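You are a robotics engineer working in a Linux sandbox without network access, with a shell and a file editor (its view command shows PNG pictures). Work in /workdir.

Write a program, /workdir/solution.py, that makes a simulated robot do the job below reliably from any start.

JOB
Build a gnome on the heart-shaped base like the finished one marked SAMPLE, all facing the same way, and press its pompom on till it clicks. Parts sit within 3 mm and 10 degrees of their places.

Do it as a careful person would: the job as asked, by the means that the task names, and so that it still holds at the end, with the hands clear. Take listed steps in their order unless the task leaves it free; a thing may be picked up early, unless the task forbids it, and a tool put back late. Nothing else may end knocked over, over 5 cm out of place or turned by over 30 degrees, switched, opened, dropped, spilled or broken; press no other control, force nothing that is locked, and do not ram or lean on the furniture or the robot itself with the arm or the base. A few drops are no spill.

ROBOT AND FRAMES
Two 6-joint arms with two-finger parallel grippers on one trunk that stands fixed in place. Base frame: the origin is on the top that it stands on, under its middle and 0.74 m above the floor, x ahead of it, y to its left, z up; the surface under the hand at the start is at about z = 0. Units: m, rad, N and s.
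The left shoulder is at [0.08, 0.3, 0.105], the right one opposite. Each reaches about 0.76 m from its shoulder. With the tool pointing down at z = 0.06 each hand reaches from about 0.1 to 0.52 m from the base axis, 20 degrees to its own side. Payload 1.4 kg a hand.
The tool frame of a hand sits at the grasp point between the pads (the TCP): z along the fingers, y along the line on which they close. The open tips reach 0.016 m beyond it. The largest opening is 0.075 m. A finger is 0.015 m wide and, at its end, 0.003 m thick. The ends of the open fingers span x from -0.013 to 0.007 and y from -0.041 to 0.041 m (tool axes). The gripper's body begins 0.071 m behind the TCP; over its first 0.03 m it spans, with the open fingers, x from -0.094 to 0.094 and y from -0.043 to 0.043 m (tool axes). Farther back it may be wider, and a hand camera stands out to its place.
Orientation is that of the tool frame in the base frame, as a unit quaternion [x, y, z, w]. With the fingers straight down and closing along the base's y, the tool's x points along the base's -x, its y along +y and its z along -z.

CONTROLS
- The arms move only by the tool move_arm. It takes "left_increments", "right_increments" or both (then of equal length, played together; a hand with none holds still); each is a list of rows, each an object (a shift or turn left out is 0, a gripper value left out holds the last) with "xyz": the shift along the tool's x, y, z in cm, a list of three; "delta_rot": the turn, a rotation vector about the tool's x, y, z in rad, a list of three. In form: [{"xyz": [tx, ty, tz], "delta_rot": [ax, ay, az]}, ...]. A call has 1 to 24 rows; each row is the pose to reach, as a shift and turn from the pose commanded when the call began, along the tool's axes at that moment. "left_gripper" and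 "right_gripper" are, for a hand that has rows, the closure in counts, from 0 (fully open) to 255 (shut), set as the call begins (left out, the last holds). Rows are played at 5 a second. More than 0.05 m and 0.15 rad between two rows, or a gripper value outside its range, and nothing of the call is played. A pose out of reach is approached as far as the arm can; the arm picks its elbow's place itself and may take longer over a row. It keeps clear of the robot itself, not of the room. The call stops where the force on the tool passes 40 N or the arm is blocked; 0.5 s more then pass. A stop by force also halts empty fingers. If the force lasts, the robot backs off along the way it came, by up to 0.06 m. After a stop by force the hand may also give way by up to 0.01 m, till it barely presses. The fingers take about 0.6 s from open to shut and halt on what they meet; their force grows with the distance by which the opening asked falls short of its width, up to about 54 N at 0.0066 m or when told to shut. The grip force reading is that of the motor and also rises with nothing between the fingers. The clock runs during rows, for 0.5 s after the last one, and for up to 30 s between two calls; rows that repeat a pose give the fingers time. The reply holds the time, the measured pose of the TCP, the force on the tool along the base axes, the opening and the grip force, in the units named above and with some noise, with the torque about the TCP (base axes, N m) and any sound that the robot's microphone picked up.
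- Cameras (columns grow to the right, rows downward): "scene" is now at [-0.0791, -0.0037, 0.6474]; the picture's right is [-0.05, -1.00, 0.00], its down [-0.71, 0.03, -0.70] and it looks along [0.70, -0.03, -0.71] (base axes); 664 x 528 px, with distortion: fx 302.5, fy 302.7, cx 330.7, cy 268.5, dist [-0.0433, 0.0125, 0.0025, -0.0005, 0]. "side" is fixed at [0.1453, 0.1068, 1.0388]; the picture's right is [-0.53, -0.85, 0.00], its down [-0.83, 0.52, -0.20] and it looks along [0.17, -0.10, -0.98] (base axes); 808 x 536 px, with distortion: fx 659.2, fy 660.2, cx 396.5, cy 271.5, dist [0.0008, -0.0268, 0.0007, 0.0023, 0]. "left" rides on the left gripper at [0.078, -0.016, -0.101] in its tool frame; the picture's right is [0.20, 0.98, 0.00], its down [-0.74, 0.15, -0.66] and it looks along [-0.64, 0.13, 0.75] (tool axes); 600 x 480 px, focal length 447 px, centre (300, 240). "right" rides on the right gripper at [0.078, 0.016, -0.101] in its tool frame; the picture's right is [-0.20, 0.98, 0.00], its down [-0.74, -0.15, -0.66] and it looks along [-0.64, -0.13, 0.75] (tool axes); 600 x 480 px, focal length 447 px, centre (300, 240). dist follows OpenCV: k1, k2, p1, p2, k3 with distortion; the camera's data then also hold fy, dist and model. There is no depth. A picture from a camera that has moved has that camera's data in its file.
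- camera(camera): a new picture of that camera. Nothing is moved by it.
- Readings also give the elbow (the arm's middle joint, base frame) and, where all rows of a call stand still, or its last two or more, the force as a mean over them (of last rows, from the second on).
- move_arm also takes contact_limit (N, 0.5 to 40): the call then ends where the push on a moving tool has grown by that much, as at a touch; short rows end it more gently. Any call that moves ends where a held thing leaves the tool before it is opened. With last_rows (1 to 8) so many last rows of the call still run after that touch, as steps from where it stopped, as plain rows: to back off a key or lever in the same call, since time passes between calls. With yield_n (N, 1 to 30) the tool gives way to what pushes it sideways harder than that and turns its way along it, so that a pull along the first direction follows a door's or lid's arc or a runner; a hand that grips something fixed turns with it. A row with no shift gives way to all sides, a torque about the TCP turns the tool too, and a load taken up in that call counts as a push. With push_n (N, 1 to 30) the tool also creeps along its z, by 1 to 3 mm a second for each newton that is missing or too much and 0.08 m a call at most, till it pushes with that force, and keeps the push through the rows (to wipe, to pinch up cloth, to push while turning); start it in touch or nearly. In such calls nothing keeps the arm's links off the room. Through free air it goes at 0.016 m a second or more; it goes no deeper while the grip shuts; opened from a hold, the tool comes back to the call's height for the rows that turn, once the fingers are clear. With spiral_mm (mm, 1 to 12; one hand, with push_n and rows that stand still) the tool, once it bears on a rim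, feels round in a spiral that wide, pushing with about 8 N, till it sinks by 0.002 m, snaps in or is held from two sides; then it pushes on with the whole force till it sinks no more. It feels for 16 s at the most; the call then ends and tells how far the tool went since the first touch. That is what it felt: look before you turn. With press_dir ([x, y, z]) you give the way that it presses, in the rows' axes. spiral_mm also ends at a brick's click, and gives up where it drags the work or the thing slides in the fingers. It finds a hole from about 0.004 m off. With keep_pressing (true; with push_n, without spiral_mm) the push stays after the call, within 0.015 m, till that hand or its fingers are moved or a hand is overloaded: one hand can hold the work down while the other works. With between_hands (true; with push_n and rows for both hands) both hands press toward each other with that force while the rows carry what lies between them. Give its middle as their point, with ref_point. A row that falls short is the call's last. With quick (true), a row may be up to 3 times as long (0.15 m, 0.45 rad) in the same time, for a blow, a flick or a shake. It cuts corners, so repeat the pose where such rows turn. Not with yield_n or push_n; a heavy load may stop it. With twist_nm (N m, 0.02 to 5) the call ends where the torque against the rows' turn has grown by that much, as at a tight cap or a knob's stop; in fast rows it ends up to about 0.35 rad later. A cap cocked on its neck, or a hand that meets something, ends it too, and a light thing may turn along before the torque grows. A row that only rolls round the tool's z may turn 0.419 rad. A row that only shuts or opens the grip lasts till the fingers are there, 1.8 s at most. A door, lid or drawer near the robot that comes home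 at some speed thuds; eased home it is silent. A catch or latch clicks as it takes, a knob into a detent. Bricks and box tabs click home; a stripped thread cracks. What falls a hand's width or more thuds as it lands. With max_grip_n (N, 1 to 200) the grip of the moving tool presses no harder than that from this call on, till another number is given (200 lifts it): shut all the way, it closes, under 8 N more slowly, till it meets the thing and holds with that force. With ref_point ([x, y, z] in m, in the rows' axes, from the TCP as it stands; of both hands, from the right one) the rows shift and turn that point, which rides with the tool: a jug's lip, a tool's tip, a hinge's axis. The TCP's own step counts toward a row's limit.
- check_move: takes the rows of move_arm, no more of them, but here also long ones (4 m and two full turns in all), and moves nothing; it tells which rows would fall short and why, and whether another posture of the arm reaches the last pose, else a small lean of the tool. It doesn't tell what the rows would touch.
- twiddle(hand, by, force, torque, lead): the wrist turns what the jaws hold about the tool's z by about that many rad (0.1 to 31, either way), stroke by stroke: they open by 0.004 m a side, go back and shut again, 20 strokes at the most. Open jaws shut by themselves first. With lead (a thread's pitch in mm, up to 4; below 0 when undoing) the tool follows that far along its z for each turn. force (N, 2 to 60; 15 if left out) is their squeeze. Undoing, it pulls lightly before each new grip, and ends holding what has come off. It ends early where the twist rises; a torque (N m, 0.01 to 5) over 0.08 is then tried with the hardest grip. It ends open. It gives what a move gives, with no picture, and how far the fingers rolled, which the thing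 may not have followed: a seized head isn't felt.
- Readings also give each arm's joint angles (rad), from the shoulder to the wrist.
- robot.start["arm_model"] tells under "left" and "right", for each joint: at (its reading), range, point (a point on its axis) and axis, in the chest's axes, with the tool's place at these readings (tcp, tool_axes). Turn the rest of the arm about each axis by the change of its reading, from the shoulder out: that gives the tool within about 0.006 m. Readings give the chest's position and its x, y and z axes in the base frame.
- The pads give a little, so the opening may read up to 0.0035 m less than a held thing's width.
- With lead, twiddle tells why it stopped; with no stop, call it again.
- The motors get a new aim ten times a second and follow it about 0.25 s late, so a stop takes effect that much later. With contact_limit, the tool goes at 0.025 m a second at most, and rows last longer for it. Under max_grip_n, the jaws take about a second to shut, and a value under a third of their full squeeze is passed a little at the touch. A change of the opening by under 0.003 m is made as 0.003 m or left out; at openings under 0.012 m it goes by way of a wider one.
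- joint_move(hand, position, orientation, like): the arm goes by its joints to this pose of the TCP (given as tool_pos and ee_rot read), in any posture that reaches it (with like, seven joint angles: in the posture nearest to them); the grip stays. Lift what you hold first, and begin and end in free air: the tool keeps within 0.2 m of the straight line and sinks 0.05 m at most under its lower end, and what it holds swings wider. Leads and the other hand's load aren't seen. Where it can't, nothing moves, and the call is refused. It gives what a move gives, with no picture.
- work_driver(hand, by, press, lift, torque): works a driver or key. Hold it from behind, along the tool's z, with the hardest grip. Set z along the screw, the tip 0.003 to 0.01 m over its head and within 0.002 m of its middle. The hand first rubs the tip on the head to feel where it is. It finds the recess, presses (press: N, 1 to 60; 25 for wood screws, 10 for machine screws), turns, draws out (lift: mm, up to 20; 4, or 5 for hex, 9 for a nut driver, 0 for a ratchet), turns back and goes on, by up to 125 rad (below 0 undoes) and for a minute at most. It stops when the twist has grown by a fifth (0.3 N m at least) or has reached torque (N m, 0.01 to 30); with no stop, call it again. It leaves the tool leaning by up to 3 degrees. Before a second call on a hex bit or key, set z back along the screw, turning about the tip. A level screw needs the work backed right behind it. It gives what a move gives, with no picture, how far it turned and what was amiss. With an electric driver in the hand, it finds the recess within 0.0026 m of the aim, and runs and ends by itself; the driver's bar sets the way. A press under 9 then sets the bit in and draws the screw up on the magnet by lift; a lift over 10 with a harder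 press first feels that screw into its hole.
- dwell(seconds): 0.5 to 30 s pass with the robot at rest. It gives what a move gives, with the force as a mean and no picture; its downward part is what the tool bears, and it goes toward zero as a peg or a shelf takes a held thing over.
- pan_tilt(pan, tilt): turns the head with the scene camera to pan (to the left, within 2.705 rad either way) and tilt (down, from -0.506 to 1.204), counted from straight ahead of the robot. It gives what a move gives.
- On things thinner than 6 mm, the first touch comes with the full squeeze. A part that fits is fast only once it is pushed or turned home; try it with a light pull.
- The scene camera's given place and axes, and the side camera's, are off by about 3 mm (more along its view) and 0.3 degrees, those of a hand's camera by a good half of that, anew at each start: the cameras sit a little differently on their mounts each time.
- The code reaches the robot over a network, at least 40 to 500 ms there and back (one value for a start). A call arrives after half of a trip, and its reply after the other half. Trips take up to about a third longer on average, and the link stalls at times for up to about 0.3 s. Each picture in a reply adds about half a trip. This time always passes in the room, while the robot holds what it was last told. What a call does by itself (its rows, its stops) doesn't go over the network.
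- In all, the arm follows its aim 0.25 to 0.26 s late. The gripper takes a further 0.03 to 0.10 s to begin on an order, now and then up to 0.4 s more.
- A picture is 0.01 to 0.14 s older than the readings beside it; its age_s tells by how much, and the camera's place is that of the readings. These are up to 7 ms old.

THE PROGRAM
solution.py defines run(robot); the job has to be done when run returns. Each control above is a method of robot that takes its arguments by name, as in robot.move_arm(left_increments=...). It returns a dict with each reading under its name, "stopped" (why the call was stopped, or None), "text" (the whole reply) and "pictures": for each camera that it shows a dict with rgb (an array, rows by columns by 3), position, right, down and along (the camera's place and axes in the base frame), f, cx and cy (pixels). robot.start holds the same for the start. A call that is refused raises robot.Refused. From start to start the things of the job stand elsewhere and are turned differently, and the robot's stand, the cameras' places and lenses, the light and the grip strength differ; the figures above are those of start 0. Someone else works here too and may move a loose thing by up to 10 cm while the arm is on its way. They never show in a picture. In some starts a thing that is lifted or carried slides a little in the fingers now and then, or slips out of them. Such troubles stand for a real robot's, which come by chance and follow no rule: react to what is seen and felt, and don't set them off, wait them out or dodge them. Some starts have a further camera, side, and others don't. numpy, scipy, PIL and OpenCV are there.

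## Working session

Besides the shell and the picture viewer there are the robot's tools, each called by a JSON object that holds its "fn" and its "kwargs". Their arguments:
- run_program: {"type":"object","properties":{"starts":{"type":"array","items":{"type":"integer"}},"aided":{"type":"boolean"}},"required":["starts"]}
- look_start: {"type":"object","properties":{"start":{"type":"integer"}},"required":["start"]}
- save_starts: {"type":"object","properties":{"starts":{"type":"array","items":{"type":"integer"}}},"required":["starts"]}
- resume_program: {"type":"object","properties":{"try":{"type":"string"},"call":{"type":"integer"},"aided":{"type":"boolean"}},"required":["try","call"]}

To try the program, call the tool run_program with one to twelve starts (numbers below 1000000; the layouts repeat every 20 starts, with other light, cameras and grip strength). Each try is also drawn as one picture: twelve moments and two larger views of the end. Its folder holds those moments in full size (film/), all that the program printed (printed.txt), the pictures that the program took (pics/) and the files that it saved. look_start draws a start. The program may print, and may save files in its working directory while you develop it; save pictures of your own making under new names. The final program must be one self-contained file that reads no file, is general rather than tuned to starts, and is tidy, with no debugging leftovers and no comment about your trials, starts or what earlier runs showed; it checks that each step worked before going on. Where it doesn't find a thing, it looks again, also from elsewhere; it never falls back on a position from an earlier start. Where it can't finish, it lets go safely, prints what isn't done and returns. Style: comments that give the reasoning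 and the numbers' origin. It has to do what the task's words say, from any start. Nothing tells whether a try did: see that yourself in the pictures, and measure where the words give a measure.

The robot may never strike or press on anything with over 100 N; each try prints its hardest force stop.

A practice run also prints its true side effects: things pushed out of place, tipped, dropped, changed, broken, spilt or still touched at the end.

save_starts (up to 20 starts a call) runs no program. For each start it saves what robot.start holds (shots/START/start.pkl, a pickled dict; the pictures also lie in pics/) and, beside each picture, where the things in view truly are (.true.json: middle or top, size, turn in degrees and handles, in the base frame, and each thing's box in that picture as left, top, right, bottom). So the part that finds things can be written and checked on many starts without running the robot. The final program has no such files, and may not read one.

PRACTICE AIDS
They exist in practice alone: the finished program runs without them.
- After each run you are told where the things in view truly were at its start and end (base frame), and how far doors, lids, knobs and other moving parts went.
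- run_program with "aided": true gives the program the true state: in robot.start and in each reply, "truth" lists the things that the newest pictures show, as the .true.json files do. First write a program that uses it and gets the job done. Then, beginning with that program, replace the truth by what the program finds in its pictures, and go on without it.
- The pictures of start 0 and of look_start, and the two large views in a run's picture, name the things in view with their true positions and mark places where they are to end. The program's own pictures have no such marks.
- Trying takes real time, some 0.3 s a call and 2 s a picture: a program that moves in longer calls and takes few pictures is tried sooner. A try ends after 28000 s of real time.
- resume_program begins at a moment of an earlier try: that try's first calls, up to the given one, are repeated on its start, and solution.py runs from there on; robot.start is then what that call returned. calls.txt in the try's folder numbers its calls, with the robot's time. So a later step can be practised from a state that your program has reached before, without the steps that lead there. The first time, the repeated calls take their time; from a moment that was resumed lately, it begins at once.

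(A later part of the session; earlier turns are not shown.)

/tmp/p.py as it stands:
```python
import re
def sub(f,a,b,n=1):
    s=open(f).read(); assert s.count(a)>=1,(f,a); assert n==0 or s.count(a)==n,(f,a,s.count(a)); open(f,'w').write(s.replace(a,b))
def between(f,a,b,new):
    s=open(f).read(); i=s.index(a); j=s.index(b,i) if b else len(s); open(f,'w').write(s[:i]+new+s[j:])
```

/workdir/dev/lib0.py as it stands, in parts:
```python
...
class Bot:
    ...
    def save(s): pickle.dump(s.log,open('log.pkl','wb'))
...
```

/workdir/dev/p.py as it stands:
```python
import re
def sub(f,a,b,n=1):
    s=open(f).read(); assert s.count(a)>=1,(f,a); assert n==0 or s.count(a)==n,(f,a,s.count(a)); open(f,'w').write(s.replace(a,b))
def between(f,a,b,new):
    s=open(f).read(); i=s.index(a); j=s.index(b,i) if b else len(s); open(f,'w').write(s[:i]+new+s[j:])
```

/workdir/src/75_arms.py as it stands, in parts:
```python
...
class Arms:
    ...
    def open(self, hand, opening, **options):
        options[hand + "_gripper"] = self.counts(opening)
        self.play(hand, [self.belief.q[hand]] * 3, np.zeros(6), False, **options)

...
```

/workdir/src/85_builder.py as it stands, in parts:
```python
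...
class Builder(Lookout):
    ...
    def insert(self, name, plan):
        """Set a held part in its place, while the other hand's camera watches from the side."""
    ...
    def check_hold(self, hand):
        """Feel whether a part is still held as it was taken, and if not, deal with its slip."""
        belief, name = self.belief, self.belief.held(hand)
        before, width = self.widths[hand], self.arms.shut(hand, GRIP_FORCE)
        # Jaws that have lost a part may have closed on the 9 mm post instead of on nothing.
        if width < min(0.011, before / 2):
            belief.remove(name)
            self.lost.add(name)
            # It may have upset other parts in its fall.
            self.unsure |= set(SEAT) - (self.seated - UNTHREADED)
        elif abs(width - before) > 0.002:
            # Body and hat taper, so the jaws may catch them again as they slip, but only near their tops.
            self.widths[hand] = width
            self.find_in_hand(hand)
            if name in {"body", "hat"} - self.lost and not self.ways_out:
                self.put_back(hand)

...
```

```bash
cd /workdir && cat src/84_lookout.py
```

```text
# ---------------------------------------------------------------- looking

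# How far a thing may be off without notice: sliding in the fingers, standing free, or seated.
SLIDE = sigmas(3, 5)
NUDGE = sigmas((4, 4, 0.1), (0.05, 0.05, 4))
RATTLE = sigmas((0.4, 0.4, 4), (1, 1, 2))
# Pan and tilt of the head. The first view holds the whole table; the others are for looking again.
HEAD_VIEWS = ((-0.08, 0.9), (-0.5, 0.95), (0.35, 0.95), (0, 1.15), (-0.1, 0.7))
# Where the parked arms hide the table from the head.
BLIND_PATCHES = np.array([(0.2, -0.56, 0), (0.08, -0.56, 0), (0.35, -0.58, 0), (0.2, 0.44, 0)])


class Lookout:
    """Keeps the belief true by the cameras, and finds what is not where it was."""

    def __init__(self, robot):
        self.robot, self.belief = robot, Belief(robot.start)
        self.arms = Arms(robot, self.belief)
        self.latest = {hand: Picture(robot.start["pictures"][hand]) for hand in SIDE}
        self.head_view, self.first_colours, self.acquainted, self.vain_searches = None, None, False, 0
        # Parts that are in place, that have yet to be seen again, and that were not where they should be.
        self.seated, self.unsure, self.lost = set(), set(SEAT), set()

    def picture(self, camera):
        return Picture(self.robot.camera(camera=camera)["pictures"][camera])

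    def leeway(self, name):
        if name in self.seated:
            return RATTLE
        return SLIDE if self.belief.parent[name] in SIDE or name in self.belief.fallen else NUDGE

    def look(self, hand, *wanted):
        """Learn from a hand's camera. Gives the things that it shows where they are now believed."""
        belief, camera = self.belief, hand + " camera"
        picture = self.latest[hand] = self.picture(hand)
        if not belief.held(hand):
            belief.see(picture, camera, hand + " fingers")
        leeways = {name: self.leeway(name) for name in belief.things() if name != "stray"}
        seen = belief.see_all(picture, camera, leeways, wanted)
        self.unsure -= seen
        return seen

    def view(self, hand, name):
        return View(self.latest[hand], self.belief.pose(hand + " camera"), self.belief.screens(name))

    def expect(self, hand, name):
        # A seated part may hardly stand out from the gnome behind it, but is where the gnome is.
        witnesses = self.belief.family("base") if name in self.seated else [name]
        if not self.look(hand, name).intersection(witnesses):
            self.lost.add(name)
            raise Trouble(f"the {hand} camera doesn't show the {name} where it should be")

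    def watch(self, hand, names, focus, besides=(), others=(), near=None):
        """Bring an empty hand's camera to a view of some things, if possible one close to the posture `near`."""
        belief = self.belief
        near, room = belief.q[hand] if near is None else near, Room(belief, hand)
        views = viewpoints(belief, self.latest[hand], hand, names, focus, besides, others)
        views.sort(key=lambda view: 3 * room.sweep(view[1], near) - view[0])
        return any(self.arms.travel(hand, q, FULL_OPENING) for _, q in views[:6])

    def look_round(self, name, focus, count, besides=()):
        """Look at a thing from one new side after another. Yields the hand whose camera has just looked."""
        belief = self.belief
        hands = sorted((hand for hand in SIDE if not belief.held(hand)), key=lambda hand: norm(focus - arm_foot(hand)))
        for _ in range(count):
            hand = next((hand for hand in hands if self.watch(hand, [name], focus, besides)), None)
            if hand is None:
                return
            self.look(hand, name)
            besides = [*besides, belief.pose(hand + " camera")[:3, 3]]
            yield hand

    def head_pictures(self):
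        """Pictures from the head in one view after another, with the arms out of the way."""
        for view in HEAD_VIEWS:
            for hand in SIDE:
                self.arms.park(hand)
            if view != self.head_view:
                self.robot.pan_tilt(pan=view[0], tilt=view[1])
            picture = self.picture("scene")
            if view != self.head_view:
                self.belief.place("scene camera", None, picture.told, sigmas(4, 0.35))
            self.head_view = view
            yield picture

    def search(self, picture, camera, name):
        """After a search in vain the colours may be farther off."""
        before = self.first_colours.get(self.head_view) if name in SEAT and camera == "scene camera" else None
        return Search(self.belief, picture, camera, name, 1.4 ** (self.vain_searches % 3), before)

    def locate(self, picture, name):
        """Find a board, the base or the sample in the head's picture: where it was, or else anywhere."""
        belief = self.belief
        if name in belief.local and belief.see(picture, "scene camera", name, NUDGE):
            return True
        T = self.search(picture, "scene camera", name).best()
        if T is None:
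            return False
        for part, (board, spot) in STOCK.items():
            if board == name and name not in belief.local:
                belief.place(part, board, offset(spot), sigmas((1, 1, 0.2), (0.1, 0.1, 1)))
        belief.sight(name, "scene camera", T, sigmas((3, 3, 0.2), (0.05, 0.05, 4)))
        belief.see(picture, "scene camera", name)
        return True

    def survey(self):
        belief, missing = self.belief, FIXTURES
        for picture in self.head_pictures():
            missing = [name for name in missing if not self.locate(picture, name)]
            if self.first_colours is None and "beard board" not in missing:
                belief.wall = find_wall(belief, picture)
                self.first_colours = {self.head_view: self.search(picture, "scene camera", "base").colours}
            if not missing:
                return
        self.vain_searches += 1
        raise Trouble(f"the {' and the '.join(missing)} can't be found")

    def acquaint(self):
        """Show each hand's camera some large things, from which the errors of its arm are first learnt."""
        for hand, names in (("left", ["beard board", "body", "shoes"]), ("right", ["hat board", "hat", "pompom"]),
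                            ("right", ["sample"])):
            if self.watch(hand, names, self.belief.pose(names[0])[:3, 3] + 0.03 * UP):
                self.expect(hand, names[0])
        self.acquainted = True

    def sits(self, name):
        """Whether a part is in its place. The job allows 3 mm and 10 degrees; a ball's lean hardly shows."""
        T, centre = inv(seat_of(self.belief, name)) @ self.belief.pose(name), BALL_HEIGHT.get(name, 0) * MM * UP
        return (norm(put(T, centre) - centre) < 2.8 * MM and tilt_of(T) < (20 if name in BALL_HEIGHT else 8) * DEG
                and (name in ROUND or abs(yaw_of(T)) < 8 * DEG))

    def review(self):
        """Look at each part that is in doubt, from a second side if need be, and find those that are lost."""
        for name in SEAT:
            if name in self.unsure - self.lost:
                focus = put(self.belief.pose(name), CORES[name][0])
                if not any(name not in self.unsure for _ in self.look_round(name, focus, 2)):
                    self.lost.add(name)
        for name in SEAT:
            if name in self.lost:
                self.find(name)

    def sightings(self, name, poses):
        """Lines of sight (from, to) along which something has a part's colour; the hands look behind things."""
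        belief = self.belief
        for picture in self.head_pictures():
            search = self.search(picture, "scene camera", name)
            spots = search.blobs(poses)
            # In its stock or its place a part hardly stands out from what holds it, so those are tried in any case.
            spots[1:1] = [put(T, CORES[name][0]) for T in poses]
            yield from ((search.eye[:3, 3], spot) for spot in spots)
        for thing in FIXTURES:
            for hand in self.look_round(thing, belief.pose(thing)[:3, 3], 2):
                yield from self.glimpse(hand, name, poses)
        for patch in BLIND_PATCHES:
            belief.place("stray", None, pose(p=patch), np.zeros(6))
            for hand in self.look_round("stray", patch, 1):
                yield from self.glimpse(hand, name, poses)

    def glimpse(self, hand, name, poses):
        """The best such line, if any, in a hand's latest picture."""
        search = self.search(self.latest[hand], hand + " camera", name)
        return [(search.eye[:3, 3], spot) for spot in search.blobs(poses)[:1]]

    def find(self, name):
        """Find a lost part, however it lies. It may also have dropped back into its stock, or into its place."""
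        belief, tried = self.belief, []
        belief.remove(name)
        self.seated.discard(name)
        poses = [belief.pose(parent) @ offset(spot) for parent, spot in (STOCK[name], SEAT[name])
                 if parent in self.seated or parent in FIXTURES]
        for origin, spot in self.sightings(name, poses):
            if all(norm(spot - other) > 0.02 for other in tried):
                tried.append(spot)
                if self.identify(name, origin, spot, poses):
                    self.lost.discard(name)
                    self.unsure.discard(name)
                    return
        self.vain_searches += 1
        raise Trouble(f"the {name} can't be found")

    def identify(self, name, origin, spot, poses, follow_up=True):
        """Look closely at something seen along a line. If it is the part, learn how it lies."""
        belief, views, glimpses = self.belief, [], []
        belief.place("stray", None, pose(p=spot - 0.012 * UP), np.zeros(6))
        for hand in self.look_round("stray", spot, 3, [origin]):
            views.append(self.view(hand, "stray"))
            glimpses += self.glimpse(hand, name, poses)
            if len(views) > 1:
                quality, fits = how_it_lies(belief, name, origin, spot, views, poses)
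                # The best of so many false fits comes to 0.4. One that is only a little better needs the third view.
                if quality > (0.58 if len(views) == 2 else 0.47):
                    break
        else:
            # From afar only a bit of the part may have shown; two close views may agree on where it really is.
            agreed = [one for one, other in combinations(glimpses, 2)
                      if follow_up and norm(one[1] - other[1]) < 0.04 and norm(one[1] - spot) > 0.02]
            return any(self.identify(name, *line, poses, False) for line in agreed[:1])
        belief.remove("stray")
        if name in ("body", "hat"):
            # They have no front to be seen, so they are taken to have turned as little as may be.
            spin = standing(0, 0, 0, yaw_of(inv(fits[-1]) @ belief.last_known[name]))
            fits = [T @ spin for T in fits]
        belief.place(name, hand + " camera", inv(views[-1].eye) @ fits[-1], sigmas(1, 2))
        belief.hang(name, None)
        belief.fallen.add(name)
        if name in SPINS:
            belief.suspect(name)
            belief.spins[name] += sum(spin_evidence(name, T, view) for T, view in zip(fits, views))
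            self.decide(name)
        # A flat part's height matters to the grip, and what it lies on tells that best.
        points = put(belief.pose(name), np.vstack([piece.points for piece in belief.model(name)]))
        afloat = (points[:, 2] - ground(belief, points[:, :2])).min()
        belief.local[name] = shifted(belief.local[name], -afloat * (abs(afloat) < 0.002) * UP)
        return True

    def find_in_hand(self, hand):
        """Learn how far a part has slid down between the fingers. It is lost if their camera doesn't show it."""
        belief, name, camera, fits = self.belief, self.belief.held(hand), hand + " camera", []
        picture, down = self.picture(hand), -belief.pose(hand)[2, :3]
        for depth in np.arange(0, 0.08, 0.004):
            slid = deepcopy(belief)
            slid.place(name, hand, shifted(belief.local[name], depth * down), SLIDE)
            merit = slid.see(picture, camera, name)
            shown = outline(picture, slid.pose(camera), slid.model(name), slid.pose(name), slid.screens(name))[0]
            # A short piece of outline fits by chance more easily than a long one.
            fits.append((merit * np.sqrt(len(shown)), slid.local[name]))
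        score, local = max(fits, key=lambda fit: fit[0])
        if score:
            belief.place(name, hand, local, SLIDE)
            self.lost.discard(name)
        else:
            self.lost.add(name)

    def decide(self, name, margin=SURE):
        """Settle a part's spin if the evidence on it is clear."""
        spin, lead = likeliest_spin(name, self.belief.spins[name])
        if lead >= margin:
            self.belief.respin(name, spin)
        return lead >= margin

    def examine(self, name):
        """Show a held part to the other hand's camera, from side after side, till its spin is clear."""
        belief, holder = self.belief, self.belief.root(name)
        watcher = OTHER[holder]
        for count in range(6):
            posture, tool = showing(belief, self.latest[watcher], name)
            if posture is None:
                break
            self.arms.meet(holder, posture, tool, FULL_OPENING)
            # The holder's own camera has always the same view.
            for hand in (watcher,) if count else (holder, watcher):
                if name in self.look(hand, name):
                    belief.spins[name] += spin_evidence(name, belief.pose(name), self.view(hand, name))
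            if self.decide(name):
                break
        # What never shows lies under a finger; the likeliest spin then says so.
        if name in belief.spins:
            self.decide(name, 0)
        self.look(watcher, name)
        self.arms.park(watcher)
```

```bash
cd /workdir && ls runs/072_start60 runs/072_start60/pics | head -30; ls runs/072_start60/pics | grep scene | grep png | tr '\n' ' '; echo; ls runs/072_start91/pics | grep scene | grep png | tr '\n' ' '; echo; grep -h "SLID" runs/071*/log.txt runs/072*/log.txt | sed 's/  */ /g' | cut -c1-80; cat dev/cs.py
```

```text
runs/072_start60:
calls.txt
dbg.pkl
film
film.png
log.txt
pics
printed.txt
solution.py

runs/072_start60/pics:
000_left.json
000_left.png
000_right.json
000_right.png
000_scene.json
000_scene.png
000_side.json
000_side.png
007_scene.json
007_scene.png
010_left.json
010_left.png
013_right.json
013_right.png
016_right.json
016_right.png
018_left.json
018_left.png
022_left.json
000_scene.png 007_scene.png 033_scene.png 042_scene.png 125_scene.png 127_scene.png 129_scene.png 131_scene.png 133_scene.png 137_scene.png 139_scene.png 141_scene.png 143_scene.png 145_scene.png 148_scene.png 150_scene.png 152_scene.png 154_scene.png 156_scene.png 159_scene.png 161_scene.png 163_scene.png 165_scene.png 167_scene.png 170_scene.png 172_scene.png 174_scene.png 176_scene.png 178_scene.png 181_scene.png 183_scene.png 185_scene.png 187_scene.png 189_scene.png 192_scene.png 194_scene.png 196_scene.png 198_scene.png 200_scene.png 
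000_scene.png 007_scene.png 071_scene.png 084_scene.png 139_scene.png 177_scene.png 223_scene.png 225_scene.png 227_scene.png 229_scene.png 231_scene.png 234_scene.png 236_scene.png 238_scene.png 240_scene.png 242_scene.png 245_scene.png 247_scene.png 249_scene.png 251_scene.png 253_scene.png 256_scene.png 258_scene.png 260_scene.png 262_scene.png 264_scene.png 268_scene.png 270_scene.png 272_scene.png 
146 371 == SLID body right 33.0 w 54.1 -> 44.9
393 770 == SLID hat right 50.0 w 45.5 -> 18.7
430 845 == SLID hat right 25.0 far w 45.1 -> 34.8
460 903 == SLID hat right 12.0 w 45.3 -> 41.6
491 963 == SLID hat right 65.0 far w 44.7 -> 17.6
100 212 == SLID body right 33.0 w 54.1 -> 45.7
132 288 == SLID body right 33.0 far w 54.1 -> 45.4
164 361 == SLID body right 22.0 w 54.0 -> 49.7
342 675 == SLID hat right 50.0 w 44.6 -> 23.5
372 734 == SLID hat right 25.0 far w 44.2 -> 34.8
400 791 == SLID hat right 12.0 w 44.3 -> 40.5
430 854 == SLID hat right 65.0 far w 44.7 -> 15.9
 65 139 == SLID body left 33.0 w 53.8 -> 45.7
 98 210 == SLID body left 33.0 far w 53.8 -> 45.7
126 267 == SLID body left 22.0 w 53.8 -> 48.6
328 613 == SLID hat right 50.0 w 44.5 -> 24.5
359 677 == SLID hat right 25.0 far w 44.6 -> 35.5
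392 747 == SLID hat right 12.0 w 44.5 -> 41.6
277 529 == SLID hat right 50.0 w 44.2 -> 24.0
 93 221 == SLID on post shoes w 40.7 -> 11.0
 64 143 == SLID on post shoes w 40.6 -> 9.0
139 424 == SLID body right 33.0 w 54.1 -> 46.4
173 498 == SLID body right 33.0 far w 54.1 -> 46.1
219 590 == SLID on post body w 54.1 -> 12.2
283 742 == SLID on post beard w 43.5 -> 8.6
462 1175 == SLID hat right 50.0 w 44.5 -> 24.0
491 1237 == SLID hat right 12.0 w 44.8 -> 40.3
524 1301 == SLID hat right 40.0 far w 45.1 -> 28.2
570 1386 == SLID on post hat w 44.5 -> 40.6
140 369 == SLID on post shoes w 40.6 -> 8.9
195 615 == SLID body left 33.0 w 54.1 -> 45.9
221 662 == SLID body left 33.0 far w 54.1 -> 44.9
265 733 == SLID on post body w 54.1 -> 8.9
343 899 == SLID on post beard w 43.6 -> 8.6
538 1358 == SLID hat right 50.0 w 44.6 -> 23.8
565 1410 == SLID hat right 12.0 w 44.6 -> 41.6
593 1465 == SLID hat right 40.0 far w 44.6 -> 28.1
643 1549 == SLID on post hat w 44.6 -> 41.3
 47 88 == SLID on post shoes w 40.9 -> 8.7
104 220 == SLID body right 33.0 w 53.6 -> 45.0
135 289 == SLID body right 33.0 far w 53.6 -> 43.9
181 375 == SLID on post body w 53.4 -> 11.6
# contact sheet: cs.py out w run:pic ...
import sys,glob,os
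from PIL import Image, ImageDraw
out,w=sys.argv[1],int(sys.argv[2]); ims=[]
for a in sys.argv[3:]:
    run,n=a.split(':'); p=glob.glob(f'runs/{run}/pics/{n}*.png')[0]
    im=Image.open(p).convert('RGB').resize((w,int(w*.8))); ImageDraw.Draw(im).text((4,4),run[-3:]+' '+os.path.basename(p)[:-4],fill=(255,255,0)); ims.append(im)
cols=min(5,len(ims)); S=Image.new('RGB',(cols*w,-(-len(ims)//cols)*int(w*.8)))
for i,im in enumerate(ims): S.paste(im,((i%cols)*w,(i//cols)*int(w*.8)))
S.save(out)
```

```bash
cd /workdir && cat src/60_search.py && cat src/40_models.py
```

```text
# ---------------------------------------------------------------- search
# Colours are log(red / green), log(green / blue) and log brightness, each less that of the
# grey table, which takes out the light and the camera's cast. Given are mean and deviation.

COLOURS = {"base": ((0.1, 0.225, 0.2), (0.05, 0.06, 0.28)), "board": ((0.20, 0.335, -0.1), (0.05, 0.06, 0.25)),
           "shoes": ((0.03, 0, -1.1), (0.12, 0.12, 0.35)), "body": ((0.05, -0.08, 0), (0.06, 0.04, 0.25)),
           "beard": ((0, 0, 0.33), (0.06, 0.06, 0.18)), "nose": ((0.17, 0.16, 0.19), (0.06, 0.06, 0.25)),
           "stake": ((0.54, -0.17, -0.07), (0.15, 0.08, 0.3)), "hat": ((0.75, -0.05, -0.44), (0.25, 0.12, 0.35)),
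           "pompom": ((0.24, -0.12, 0.25), (0.1, 0.06, 0.3)), "plinth": ((-0.045, -0.085, -0.23), (0.04, 0.04, 0.25))}


def heart_paint(height):
    edge = mirrored(HEART)[::2] - [0, 10]
    return [("base", 1, level(np.vstack([0.85 * edge, 0.4 * edge]) + [0, 10], height)),
            ("base", -1, level(1.2 * edge + [0, 10], height))]


def board_paint(height):
    edge = np.vstack([rectangle(190, 200), rectangle(190, 70), rectangle(70, 200)])
    return [("board", 1, level(0.87 * edge, height)), ("board", -1, level(1.2 * edge, height))]


# Points of each thing that have its colour (weight 1), and points round it that do not (-1).
PAINT = {
    "base": heart_paint(20),
    "sample": heart_paint(50) + [("hat", 1, np.array([(*POST, z) for z in (150, 165, 180, 195)])),
                                 ("plinth", 1, level(mirrored([[40, -75], [80, -75], [80, -45]]), 30))],
    "beard board": board_paint(15),
    "hat board": board_paint(28),
}
# The middle of what has a part's colour, and a radius in millimetres that has it from any side.
CORES = {name: (np.array(core) * MM, radius) for name, core, radius in (
    ("shoes", (0, -12, 8), 15), ("body", (0, 0, 26), 18), ("beard", (0, -14, 0), 14), ("nose", (0, 0, 16), 5),
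    ("stake", (0, 0, 85), 13), ("hat", (0, 0, 28), 15), ("pompom", (0, 0, 11.5), 7))}
ROUND = ("body", "nose", "hat", "pompom")
# A wall stands on the left, beyond the arm. Until it is seen, it is taken to be this near.
NEAREST_WALL = 0.46


def grid(near, far, right, left, step):
    """Spots of the table, as rows of x and y."""
    return np.mgrid[near:far:step, right:left:step].reshape(2, -1).T


def ground(belief, spots):
    """Height of what a part would lie on at each spot: the table, or the flat top of a board, plate or plinth."""
    height = np.zeros(len(spots))
    for name in set(FIXTURES) & set(belief.local):
        local = put(inv(belief.pose(name)), level(spots, 0))[:, :2]
        for piece in MODELS[name]:
            top = piece.points[:, 2].max()
            if not piece.drawn and top < 0.06:
                height = np.maximum(height, top * (piece.distance(level(local, top - MM)) < 0))
    return height


def find_wall(belief, picture):
    """The y of the wall on the left, less 5 mm. It meets the table in an edge along x, beyond the board."""
    corners = put(belief.pose("beard board"), MODELS["beard board"][0].points)
    nearest = max(NEAREST_WALL, corners[:, 1].max() + 0.04)
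    x, y = np.mgrid[0.2:0.67:0.005, nearest - 0.01:0.72:0.002]
    pixels = picture.project(belief.pose("scene camera"), np.dstack([x, y, 0 * x]))
    colours = cv2.remap(np.log(np.float32(picture.rgb) + 4), np.float32(pixels), None, cv2.INTER_LINEAR)
    steps = (colours[:, 3:] - colours[:, :-3]) * picture.inside(pixels[:, 3:], 12)[..., None]
    # Shadows are soft, so only a step that its neighbours lack counts. An arm's outline crosses just here and there.
    sharp = steps[:, 6:-6] - (steps[:, 12:] + steps[:, :-12]) / 2
    strength = norm(sharp.clip(-0.06, 0.06).mean(0), 1)
    return y[0, strength.argmax()] + 0.005 if strength.max() > 0.015 else nearest


class Search:
    """Looks for one thing by its colours, in those parts of a picture that no other thing explains."""

    def __init__(self, belief, picture, camera, name, tolerance=1.0, before=None):
        """`before` are the colours of an earlier picture from the same place: what is unchanged counts less."""
        self.belief, self.picture, self.camera, self.name = belief, picture, camera, name
        self.eye = belief.pose(camera)
        # A board is nearly square: the parts on it tell its front.
        self.paint = PAINT.get(name, []) + [
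            (part, 0.3, CORES[part][0] / MM + level(circle(0.7 * CORES[part][1], corners=6), 0) + spot)
            for part, (board, spot) in STOCK.items() if board == name and belief.parent.get(part, name) == name]
        rgb = cv2.GaussianBlur(picture.rgb.astype(np.float32), (0, 0), 1)
        logs = np.log(rgb + 4)
        colours = np.dstack([logs[..., 0] - logs[..., 1], logs[..., 1] - logs[..., 2], logs.mean(2)])
        # Most of the table is bare, so the median is its own colour.
        spots, free = grid(0.1, 0.68, -0.46, 0.46, 0.02), self.unexplained()
        pixels = picture.project(self.eye, level(spots[ground(belief, spots) == 0], 0))
        u, v = pixels[picture.inside(pixels)].astype(int).T
        self.colours = colours = colours - np.median(colours[v, u] if len(u) else colours[0], 0)
        if before is not None:
            free *= (norm((colours - before) / (0.06, 0.06, 0.2), 2) ** 2).clip(0.3, 1)
        # In bright light red and then green run into their limit of 255. A ratio that is too low then tells nothing.
        floor = np.where((rgb > 247) & (rgb[..., 2:] <= 247), 0, -np.inf)
        self.likeness = {key: free * np.exp(-0.5 * norm((colours - mean).clip(floor) / deviation / tolerance, 2) ** 2)
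                         for key, (mean, deviation) in COLOURS.items()}

    def unexplained(self):
        belief, (free, trust) = self.belief, np.ones((2, *self.picture.rgb.shape[:2]), np.float32)
        for other in {*belief.things(), "left fingers", "right fingers"} - {*belief.family(self.name), "stray"}:
            for piece in belief.model(other):
                points = put(belief.pose(other), piece.points)
                if ((points - self.eye[:3, 3]) @ self.eye[:3, 2]).min() > 0.01:
                    hull = cv2.convexHull(np.int32(self.picture.project(self.eye, points)))
                    # A part may lie on a board, plate or plinth; but their blurred edges can also pass for one.
                    if self.name in SEAT and other in FIXTURES and piece.points[:, 2].max() < 0.06:
                        cv2.polylines(trust, [hull], True, 0.6, 5)
                        cv2.fillConvexPoly(trust, hull, 0.6)
                    else:
                        cv2.fillConvexPoly(free, hull, 0)
        for x, y, z, radius in np.vstack([link_spheres(hand, belief.q[hand]) for hand in SIDE]):
            depth = ([x, y, z] - self.eye[:3, 3]) @ self.eye[:3, 2]
            if depth > 0.1:
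                u, v = self.picture.project(self.eye, np.array([x, y, z]))
                cv2.circle(free, (int(u), int(v)), int(radius * self.picture.f / depth), 0, -1)
        return free * trust

    def share(self, paint, spots, R):
        """How much of the paint is seen if the thing stands at each of the spots, turned by R."""
        total = 0
        for colour, weight, points in paint:
            pixels = self.picture.project(self.eye, spots[:, None] + points @ R.T * MM)
            u, v = np.round(pixels).astype(int).clip(0, self.picture.size - 1).T
            total = total + weight * (self.likeness[colour][v, u].T * self.picture.inside(pixels, 0)).mean(1)
        return total / sum(weight for _, weight, _ in paint if weight > 0)

    def blobs(self, poses):
        """The few likeliest places of a part's core, however it lies: anywhere low, or as in one of the poses."""
        core, radius = CORES[self.name]
        # A step of 4 mm is 1.5 pixels to the head. With no wall on the right, a part can roll farther there.
        spots = grid(0, 0.68, -0.72, 0.58, 0.004)
        spots = np.vstack([level(spots, 0) + np.outer(ground(self.belief, spots) + 0.012, UP),
                           *(put(T, [core]) for T in poses)])
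        disc = level(circle(radius, corners=8), 0)
        paint = [(self.name, 1, np.vstack([disc, 0.4 * disc])), (self.name, -0.7, 3.5 * disc)]
        scores = self.share(paint, spots, self.eye[:3, :3])
        pixels, found = self.picture.project(self.eye, spots), []
        while len(found) < 3 and scores.max() > 0.06:
            found.append(spots[scores.argmax()])
            scores[norm(pixels - pixels[scores.argmax()], 1) < (0.03 + 4 * radius * MM) * self.picture.f] = 0
        return found

    def places(self):
        """The few poses on the table in which a board, the base or the sample has its colours best."""
        spots, yaws = level(grid(0, 0.68, -0.58, 0.58, 0.008), 0), np.arange(36) * 10 * DEG
        rough = np.max([self.share(self.paint, spots, rot_z(yaw)) for yaw in yaws[::6]], 0)
        spots = spots[np.argsort(-rough)[:800]]
        scores = np.array([self.share(self.paint, spots, rot_z(yaw)) for yaw in yaws])
        found = []
        while len(found) < 5 and scores.max() > 0.2:
            k, i = np.unravel_index(scores.argmax(), scores.shape)
            found.append((scores[k, i], standing(*spots[i], yaws[k])))
            scores[np.ix_(abs(wrap(yaws - yaws[k])) < 25 * DEG, norm(spots - spots[i], 1) < 0.02)] = 0
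        return found

    def best(self):
        """The likeliest of those poses, as the edges decide, or None."""
        doubt, screens, rated = np.diag(sigmas((5, 5, 0.5), (0.2, 0.2, 7)) ** 2), self.belief.screens(self.name), []
        for share, T in self.places():
            match = Match(self.picture, self.eye, MODELS[self.name], T, doubt, screens)
            if match.quality > 0.45:
                rated.append((share + match.quality, nudged(T, match.twist)))
        return max(rated, key=lambda entry: entry[0])[1] if rated else None


# ---------------------------------------------------------------- the kit
# Millimetres, measured on close-ups of the parts. A model stands on its origin
# and faces its -y. Solids that are not drawn only hide and obstruct.

HEART = np.array([[0, 40.3], [0.5, 42.1], [4.9, 49.4], [12.3, 59.7], [22.9, 69.9], [36.2, 76.8], [50.5, 78.4],
                  [63.9, 74.0], [75.0, 64.7], [82.5, 51.6], [85.0, 36.2], [82.3, 20.4], [75.0, 5.3], [63.9, -9.1],
                  [50.4, -22.7], [36.2, -36.0], [22.9, -48.7], [12.2, -60.3], [4.6, -69.8], [0, -75.7]])
POST, POST_TOP = (-14, 20), 128.3
SLOT = (52, 32)
NOSE_HOLE = (0, -33.5)
BALL_HEIGHT = {"nose": 16.0, "pompom": 11.5}
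STRANDS = [(mirrored(half), z) for half, z in (([[20.7, -26.5], [16, -37.5], [5.9, -41.8]], 0.5),
                                               ([[22.7, -31.1], [20.3, -35.4], [6.1, -42.8]], -7.6),
                                               ([[10.2, -34.2], [9.9, -38.9], [3.9, -39.5]], -24),
                                               ([[0.3, -36.1], [0.3, -38.1]], -46.5))]


def plate(bottom):
    return [Mark(level(mirrored(HEART), bottom + 20))] + [
        prism(HEART * [side, 1], bottom, bottom + 20, drawn=False) for side in (1, -1)]


def slab(width, depth, height):
    return [Mark(level(rectangle(width, depth), height)), prism(rectangle(width, depth), 0, height, drawn=False)]


def square_hole(height):
    """The mouths of a part's hole for the post, underneath and on top."""
    return [Mark(level(rectangle(9.65, 9.65), 0), -UP, 0.3), Mark(level(rectangle(9.65, 9.65), height))]


def toe(side):
    sole = circle(1, corners=24) * [12.5, 19.45] @ rot_z(side * 10 * DEG)[:2, :2].T
    return loft([(sole * size + [side * 15.5, -27], z) for size, z in
                 [(0.8, 0), (1, 3), (0.965, 9), (0.555, 14.1), (0.05, 15.9)]], crease=90 * DEG)


def stake_half(side):
    return Solid([[side * x * 0.32, y, 77.3 + z * 0.315] for x, z in HEART for y in (-2.1, 2.1)], crease=50 * DEG)


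MODELS = {
    "base": plate(0) + [Mark(level(rectangle(12.6, 4.85, SLOT), 20)),
                        loft([(rectangle(side, side, POST), z) for side, z in
                              [(8.95, 20), (8.95, POST_TOP - 1.9), (6.95, POST_TOP)]], crease=40 * DEG)],
    "sample": slab(190, 170, 30) + plate(30) + [
        lathe([(30, 50), (30, 140), (13, 242)], POST, drawn=False),
        prism(rectangle(56, 40, (-14, -10)), 50, 148, drawn=False),
        prism(rectangle(55, 6, SLOT), 50, 137, drawn=False)],
    "beard board": slab(190, 200, 15) + [lathe([(21.9, 15), (21.9, 68.8)], (-45, 60)),
                                         prism(rectangle(9, 9, (-45, 60)), 69, 80, drawn=False)],
    "hat board": slab(190, 200, 28),
    "shoes": [lathe([(20, 0), (21, 2.5), (21, 13), (20.1, 16)], crease=50 * DEG), *square_hole(16), toe(1), toe(-1)],
    "body": [lathe([(25.3, 0), (27.5, 5), (27.9, 11), (27.4, 20), (25.7, 32), (22.2, 55)], crease=50 * DEG),
             *square_hole(55)],
    "beard": [lathe([(22.55, 0), (22.55, 12)]), *square_hole(12),
              prism(mirrored([[20.1, -5], [19.1, -29.6], [8, -42.1]]), 0.05, 8.35),
              Mark(level(circle(3.0, NOSE_HOLE, 16), 8.35)),
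              loft(STRANDS[:3], crease=np.pi), loft(STRANDS[2:], crease=np.pi)],
    "nose": [ball(9.5, BALL_HEIGHT["nose"]), lathe([(2, 0), (2.45, 0.8), (2.45, 8)], crease=50 * DEG)],
    "stake": [stake_half(1), stake_half(-1), prism(rectangle(12.1, 4), 0, 66)],
    "hat": [lathe([(22.8, 0), (23.5, 3), (23.2, 7), (22.2, 13), (6.15, 84.1)], crease=40 * DEG),
            lathe([(2.8, 84.1), (2.8, 92.9), (1.8, 93.9)], crease=90 * DEG), square_hole(0)[0]],
    "pompom": [ball(12.46, BALL_HEIGHT["pompom"], -67 * DEG), Mark(level(circle(3.0, corners=16), 0), -UP, 0.4)],
    # Stands in for a fallen part until it is known how that lies.
    "stray": [lathe([(45, 0), (45, 95)])],
}

# Some parts have the same outline after a spin. Only a hole, a peg or the O's of the stake's lettering tell.
PLAIN = {name: MODELS[name][:count] for name, count in dict(body=1, nose=1, stake=3, hat=2, pompom=1).items()}
TELLS = {name: MODELS[name][len(plain):] for name, plain in PLAIN.items()}
TELLS["stake"] = [Mark([(x, -2.1, z) for x, z in circle(4.4, (4.25, height), 16)], (0, -1, 0), 0.3)
                  for height in (73.6, 87.3)]
SPINS = {"stake": [pose(), standing(0, 0, 0, np.pi)],
         **dict.fromkeys(("body", "hat"), [standing(0, 0, 0, a * DEG) for a in range(-42, 46, 3)]),
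         **{name: [pose(pointing(z), height * MM * (UP - z)) for z in directions(900)]
            for name, height in BALL_HEIGHT.items()}}

# Where the kit keeps each part. This is only where to look first.
STOCK = {"shoes": ("beard board", (-45, -35, 15)), "body": ("beard board", (45, 50, 15)),
         "beard": ("beard board", (-45, 60, 69)), "nose": ("beard board", (45, -55, 7.2)),
         "stake": ("hat board", (-45, 75, 3)), "hat": ("hat board", (55, 55, 28)),
         "pompom": ("hat board", (-20, -42, 28))}
FIXTURES = ("beard board", "hat board", "base", "sample")

# Where each part ends, as on the sample.
SEAT = {"shoes": ("base", (*POST, 20)), "body": ("base", (*POST, 36)), "beard": ("base", (*POST, 91)),
        "nose": ("beard", (*NOSE_HOLE, 1.3)), "stake": ("base", (*SLOT, 7)), "hat": ("base", (*POST, 103)),
        "pompom": ("hat", (0, 0, 85))}
UNTHREADED = {"nose", "stake"}


def offset(millimetres):
    return pose(p=np.array(millimetres) * MM)


# ---------------------------------------------------------------- the hands
# Millimetres in the tool frame, measured with one hand's camera on the other hand.

# Sections of a finger: z, least and greatest x, and its inner and outer face beyond half the opening.
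FINGER = np.array([[15, -5.06, 5.71, 0, 2.7], [2.4, -16.66, 5.93, 0, 4.84], [-11.66, -29.16, 5.77, 0.73, 7.44],
                   [-36, -52.2, 5.83, 2.5, 17.5], [-60, -90, 7, 2.5, 28]])
FULL_OPENING = 0.0751
HAND_BODY = [prism(rectangle(115, 130, (-37, 0)), -90, -58, drawn=False),
             lathe([(32, -200), (32, -90)], (-44, 0), drawn=False)]


@lru_cache(64)
def hand_model(opening):
    def section(side, z, low, high, inner, outer):
        return [[x, side * (opening / MM / 2 + y), z] for x in (low, high) for y in (inner, outer)]

    return HAND_BODY + [Solid(section(side, *FINGER[k]) + section(side, *FINGER[k + 1]), k < 2, 100 * DEG)
                        for k in range(4) for side in (1, -1)]
```

```bash
cd /workdir && python3 dev/cs.py /tmp/a.png 600 072_start60:125 072_start60:131 072_start91:223 072_start91:229 && python3 - <<'E'
from PIL import Image
im=Image.open('/tmp/a.png'); w,h=im.size
S=Image.new('RGB',(w//2,h*2)); S.paste(im.crop((0,0,w//2,h)),(0,0)); S.paste(im.crop((w//2,0,w,h)),(0,h)); S.save('/tmp/a.png')
E
grep -n "" runs/072_start91/log.txt | awk '$2>=178 && $2<=200' | cut -c1-200 | head -60
```

```text
(no output)
```

View /tmp/a.png

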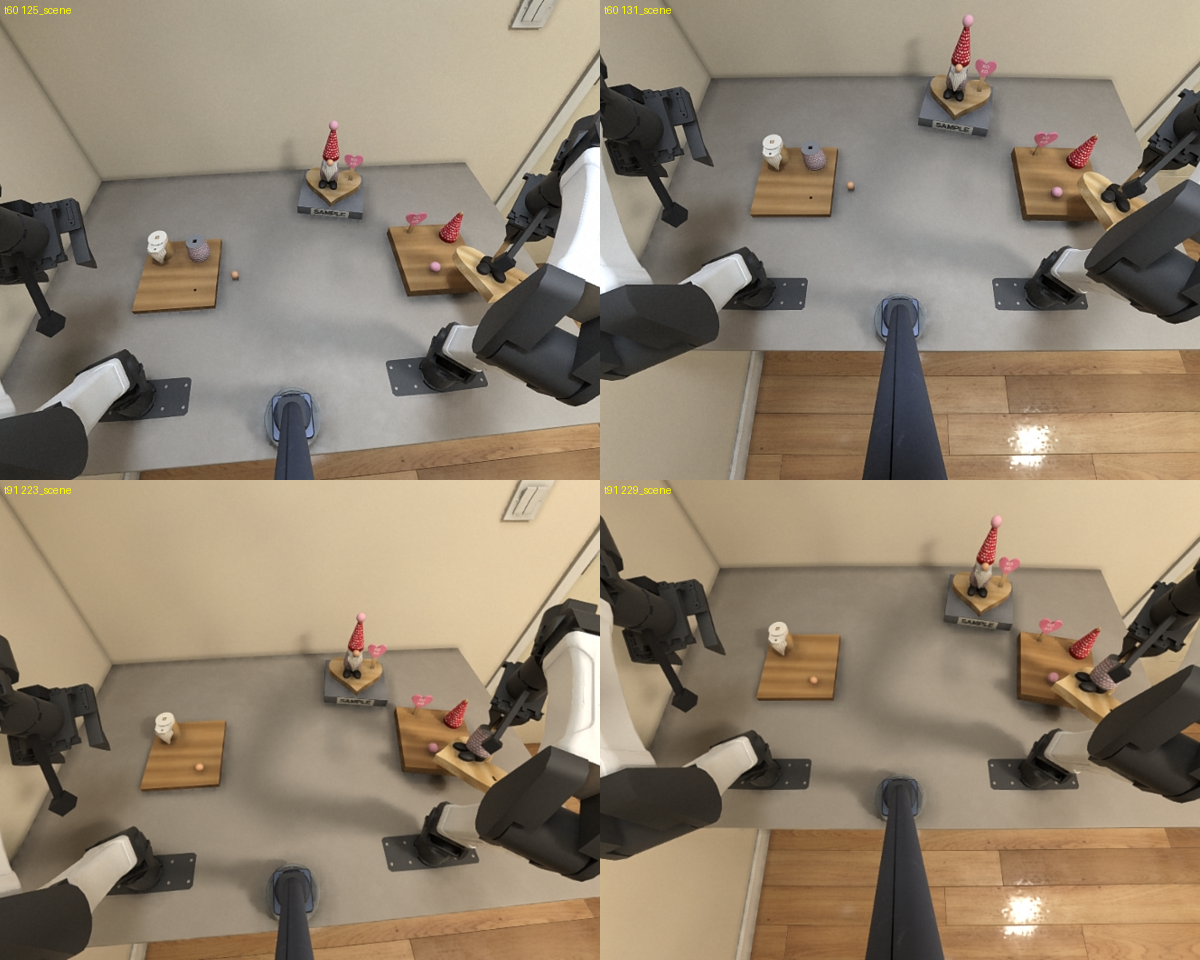

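```bash
cd /workdir && python3 - <<'E'
import sys; sys.path.insert(0,'dev')
from p import sub
sub('src/85_builder.py','''        # Jaws that have lost a part may have closed on the 9 mm post instead of on nothing.
        if width < min(0.011, before / 2):''','''        # Jaws that have lost a part may have closed on the post, which is 12.7 mm across its corners.
        if width < min(0.014, before / 2):''')
E
sed -e 's/^ROUNDS=.*/ROUNDS={}/' dev/s_slide.py > dev/s_slide2.py && cat dev/mk.py && python3 dev/mk.py dev/s_slide2.py; wc -l solution.py
```

```text
# mk.py [run call] [extra.py]: build solution.py with the harness
import sys,glob,pickle,base64
a=sys.argv[1:]; s=''.join(open(f).read() for f in sorted(glob.glob('src/[0-8]*.py')))+open('dev/hook.py').read()
if a and a[0][0].isdigit():
    D=pickle.load(open(glob.glob(f'runs/{a[0]}*/dbg.pkl')[0],'rb')); s+=f'STATE={base64.b64encode(D["ckpt"][int(a[1])])!r}; CALL0={a[1]}\n'; a=a[2:]
for f in a: s+=open(f).read()
open('solution.py','w').write(s); compile(s,'s','exec')
2944 solution.py
```

{"fn": "run_program", "kwargs": {"starts": [60,91,63,74], "aided": true}}

```text
start 60: the program ran to its end; ended at 1174 s after 526 calls; force stops 0; side effects: none; picture: runs/073_start60/film.png
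truly, at the start (base frame, m): gnome base middle [0.349, -0.103, 0.064], turned 28.0 degrees; gnome shoe block middle [0.297, 0.305, 0.023], turned -90.0 degrees; gnome body middle [0.395, 0.215, 0.043], turned -90.0 degrees; gnome beard middle [0.395, 0.305, 0.052], turned -90.0 degrees; gnome nose middle [0.325, 0.122, 0.013], turned 130.0 degrees; gnome hat middle [0.391, -0.445, 0.075], turned -91.0 degrees; heart stake middle [0.412, -0.345, 0.054], turned -91.0 degrees; pink pompom middle [0.292, -0.369, 0.04], turned -91.0 degrees; beard board middle [0.345, 0.26, 0.041], turned -90.0 degrees; hat board middle [0.337, -0.39, 0.014], turned -91.0 degrees; sample gnome middle [0.599, -0.162, 0.121], turned -103.0 degrees
truly, at the end (base frame, m): gnome base middle [0.364, -0.094, 0.064], turned -108.0 degrees; gnome shoe block middle [0.374, -0.084, 0.028], turned -104.0 degrees; gnome body middle [0.386, -0.087, 0.064], turned -109.0 degrees; gnome beard middle [0.377, -0.084, 0.074], turned -109.0 degrees; gnome nose middle [0.354, -0.076, 0.105], turned 79.0 degrees; gnome hat middle [0.386, -0.087, 0.15], turned -108.0 degrees; heart stake middle [0.376, -0.153, 0.058], turned -108.0 degrees; pink pompom middle [0.386, -0.087, 0.2], turned -47.0 degrees; hat board middle [0.337, -0.39, 0.014], turned -91.0 degrees; beard board middle [0.344, 0.26, 0.041], turned -90.0 degrees
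 76  165 TROUBLE slid
173  463 TROUBLE slid
232  585 TROUBLE slid
390  954 TROUBLE slid
526 1174 == END None

start 91: the program ran to its end; ended at 1167 s after 503 calls; force stops 0; side effects: none; picture: runs/073_start91/film.png
truly, at the start (base frame, m): gnome base middle [0.319, -0.017, 0.064], turned -126.0 degrees; gnome shoe block middle [0.297, 0.305, 0.023], turned -90.0 degrees; gnome body middle [0.395, 0.215, 0.043], turned -90.0 degrees; gnome beard middle [0.395, 0.305, 0.052], turned -90.0 degrees; gnome nose middle [0.29, 0.215, 0.02], turned -90.0 degrees; gnome hat middle [0.377, -0.471, 0.075], turned -100.0 degrees; heart stake middle [0.413, -0.376, 0.054], turned -100.0 degrees; pink pompom middle [0.291, -0.379, 0.04], turned -100.0 degrees; beard board middle [0.345, 0.26, 0.041], turned -90.0 degrees; hat board middle [0.332, -0.407, 0.014], turned -100.0 degrees; sample gnome middle [0.57, -0.234, 0.121], turned -99.0 degrees
truly, at the end (base frame, m): gnome base middle [0.327, -0.011, 0.064], turned -97.0 degrees; gnome shoe block middle [0.334, 0.002, 0.028], turned -96.0 degrees; gnome body middle [0.347, 0.0, 0.064], turned -96.0 degrees; gnome beard middle [0.337, 0.001, 0.074], turned -96.0 degrees; gnome nose middle [0.314, 0.004, 0.105], turned -110.0 degrees; gnome hat middle [0.347, 0.0, 0.15], turned -97.0 degrees; heart stake middle [0.349, -0.066, 0.058], turned -95.0 degrees; pink pompom middle [0.347, 0.0, 0.2], turned -37.0 degrees; hat board middle [0.332, -0.407, 0.014], turned -100.0 degrees; beard board middle [0.345, 0.26, 0.041], turned -90.0 degrees; sample gnome middle [0.57, -0.234, 0.121], turned -99.0 degrees
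 45   84 TROUBLE slid
135  339 TROUBLE slid
193  457 TROUBLE slid
350  901 TROUBLE slid
503 1167 == END None

start 63: the program ran to its end; ended at 1138 s after 531 calls; force stops 0; side effects: none; picture: runs/073_start63/film.png
truly, at the start (base frame, m): gnome base middle [0.315, -0.006, 0.064], turned -99.0 degrees; gnome shoe block middle [0.249, 0.313, 0.023], turned -92.0 degrees; gnome body middle [0.343, 0.22, 0.043], turned -92.0 degrees; gnome beard middle [0.347, 0.31, 0.052], turned -92.0 degrees; gnome nose middle [0.292, -0.146, 0.013], turned -110.0 degrees; gnome hat middle [0.342, -0.336, 0.075], turned -71.0 degrees; heart stake middle [0.328, -0.235, 0.054], turned -71.0 degrees; pink pompom middle [0.223, -0.297, 0.04], turned -71.0 degrees; beard board middle [0.295, 0.267, 0.041], turned -92.0 degrees; sample gnome middle [0.526, -0.265, 0.121], turned -74.0 degrees; hat board middle [0.273, -0.301, 0.014], turned -71.0 degrees
truly, at the end (base frame, m): gnome base middle [0.324, 0.005, 0.064], turned -74.0 degrees; gnome shoe block middle [0.325, 0.021, 0.028], turned -77.0 degrees; gnome body middle [0.337, 0.024, 0.064], turned -78.0 degrees; gnome beard middle [0.327, 0.021, 0.074], turned -74.0 degrees; gnome nose middle [0.304, 0.015, 0.105], turned -63.0 degrees; gnome hat middle [0.337, 0.024, 0.15], turned -74.0 degrees; heart stake middle [0.367, -0.037, 0.058], turned -74.0 degrees; pink pompom middle [0.337, 0.024, 0.2], turned -44.0 degrees; beard board middle [0.295, 0.267, 0.041], turned -92.0 degrees; hat board middle [0.273, -0.301, 0.014], turned -71.0 degrees; sample gnome middle [0.526, -0.265, 0.121], turned -74.0 degrees
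 56  126 TROUBLE slid
113  272 TROUBLE slid
172  401 TROUBLE slid
426  950 TROUBLE slid
531 1138 == END None

start 74: the program ran to its end; ended at 1271 s after 518 calls; force stops 0; side effects: none; picture: runs/073_start74/film.png
truly, at the start (base frame, m): gnome base middle [0.336, 0.029, 0.064], turned 177.0 degrees; gnome shoe block middle [0.301, 0.367, 0.023], turned -101.0 degrees; gnome body middle [0.38, 0.261, 0.043], turned -101.0 degrees; gnome beard middle [0.397, 0.349, 0.052], turned -101.0 degrees; gnome nose middle [0.204, 0.07, 0.013], turned 17.0 degrees; gnome hat middle [0.374, -0.291, 0.075], turned -71.0 degrees; heart stake middle [0.359, -0.19, 0.054], turned -71.0 degrees; pink pompom middle [0.255, -0.253, 0.04], turned -71.0 degrees; beard board middle [0.34, 0.314, 0.041], turned -101.0 degrees; hat board middle [0.304, -0.257, 0.014], turned -71.0 degrees; sample gnome middle [0.586, -0.139, 0.121], turned -117.0 degrees
truly, at the end (base frame, m): gnome base middle [0.333, 0.035, 0.064], turned -117.0 degrees; gnome shoe block middle [0.345, 0.044, 0.028], turned -118.0 degrees; gnome body middle [0.356, 0.039, 0.064], turned -116.0 degrees; gnome beard middle [0.347, 0.044, 0.074], turned -117.0 degrees; gnome nose middle [0.326, 0.054, 0.105], turned 30.0 degrees; gnome hat middle [0.356, 0.039, 0.15], turned -118.0 degrees; heart stake middle [0.336, -0.025, 0.058], turned -116.0 degrees; pink pompom middle [0.356, 0.039, 0.2], turned -43.0 degrees; beard board middle [0.339, 0.314, 0.041], turned -101.0 degrees; hat board middle [0.304, -0.257, 0.014], turned -71.0 degrees
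 73  147 TROUBLE slid
142  388 TROUBLE slid
197  514 TROUBLE slid
362  985 TROUBLE slid
518 1271 == END None
```

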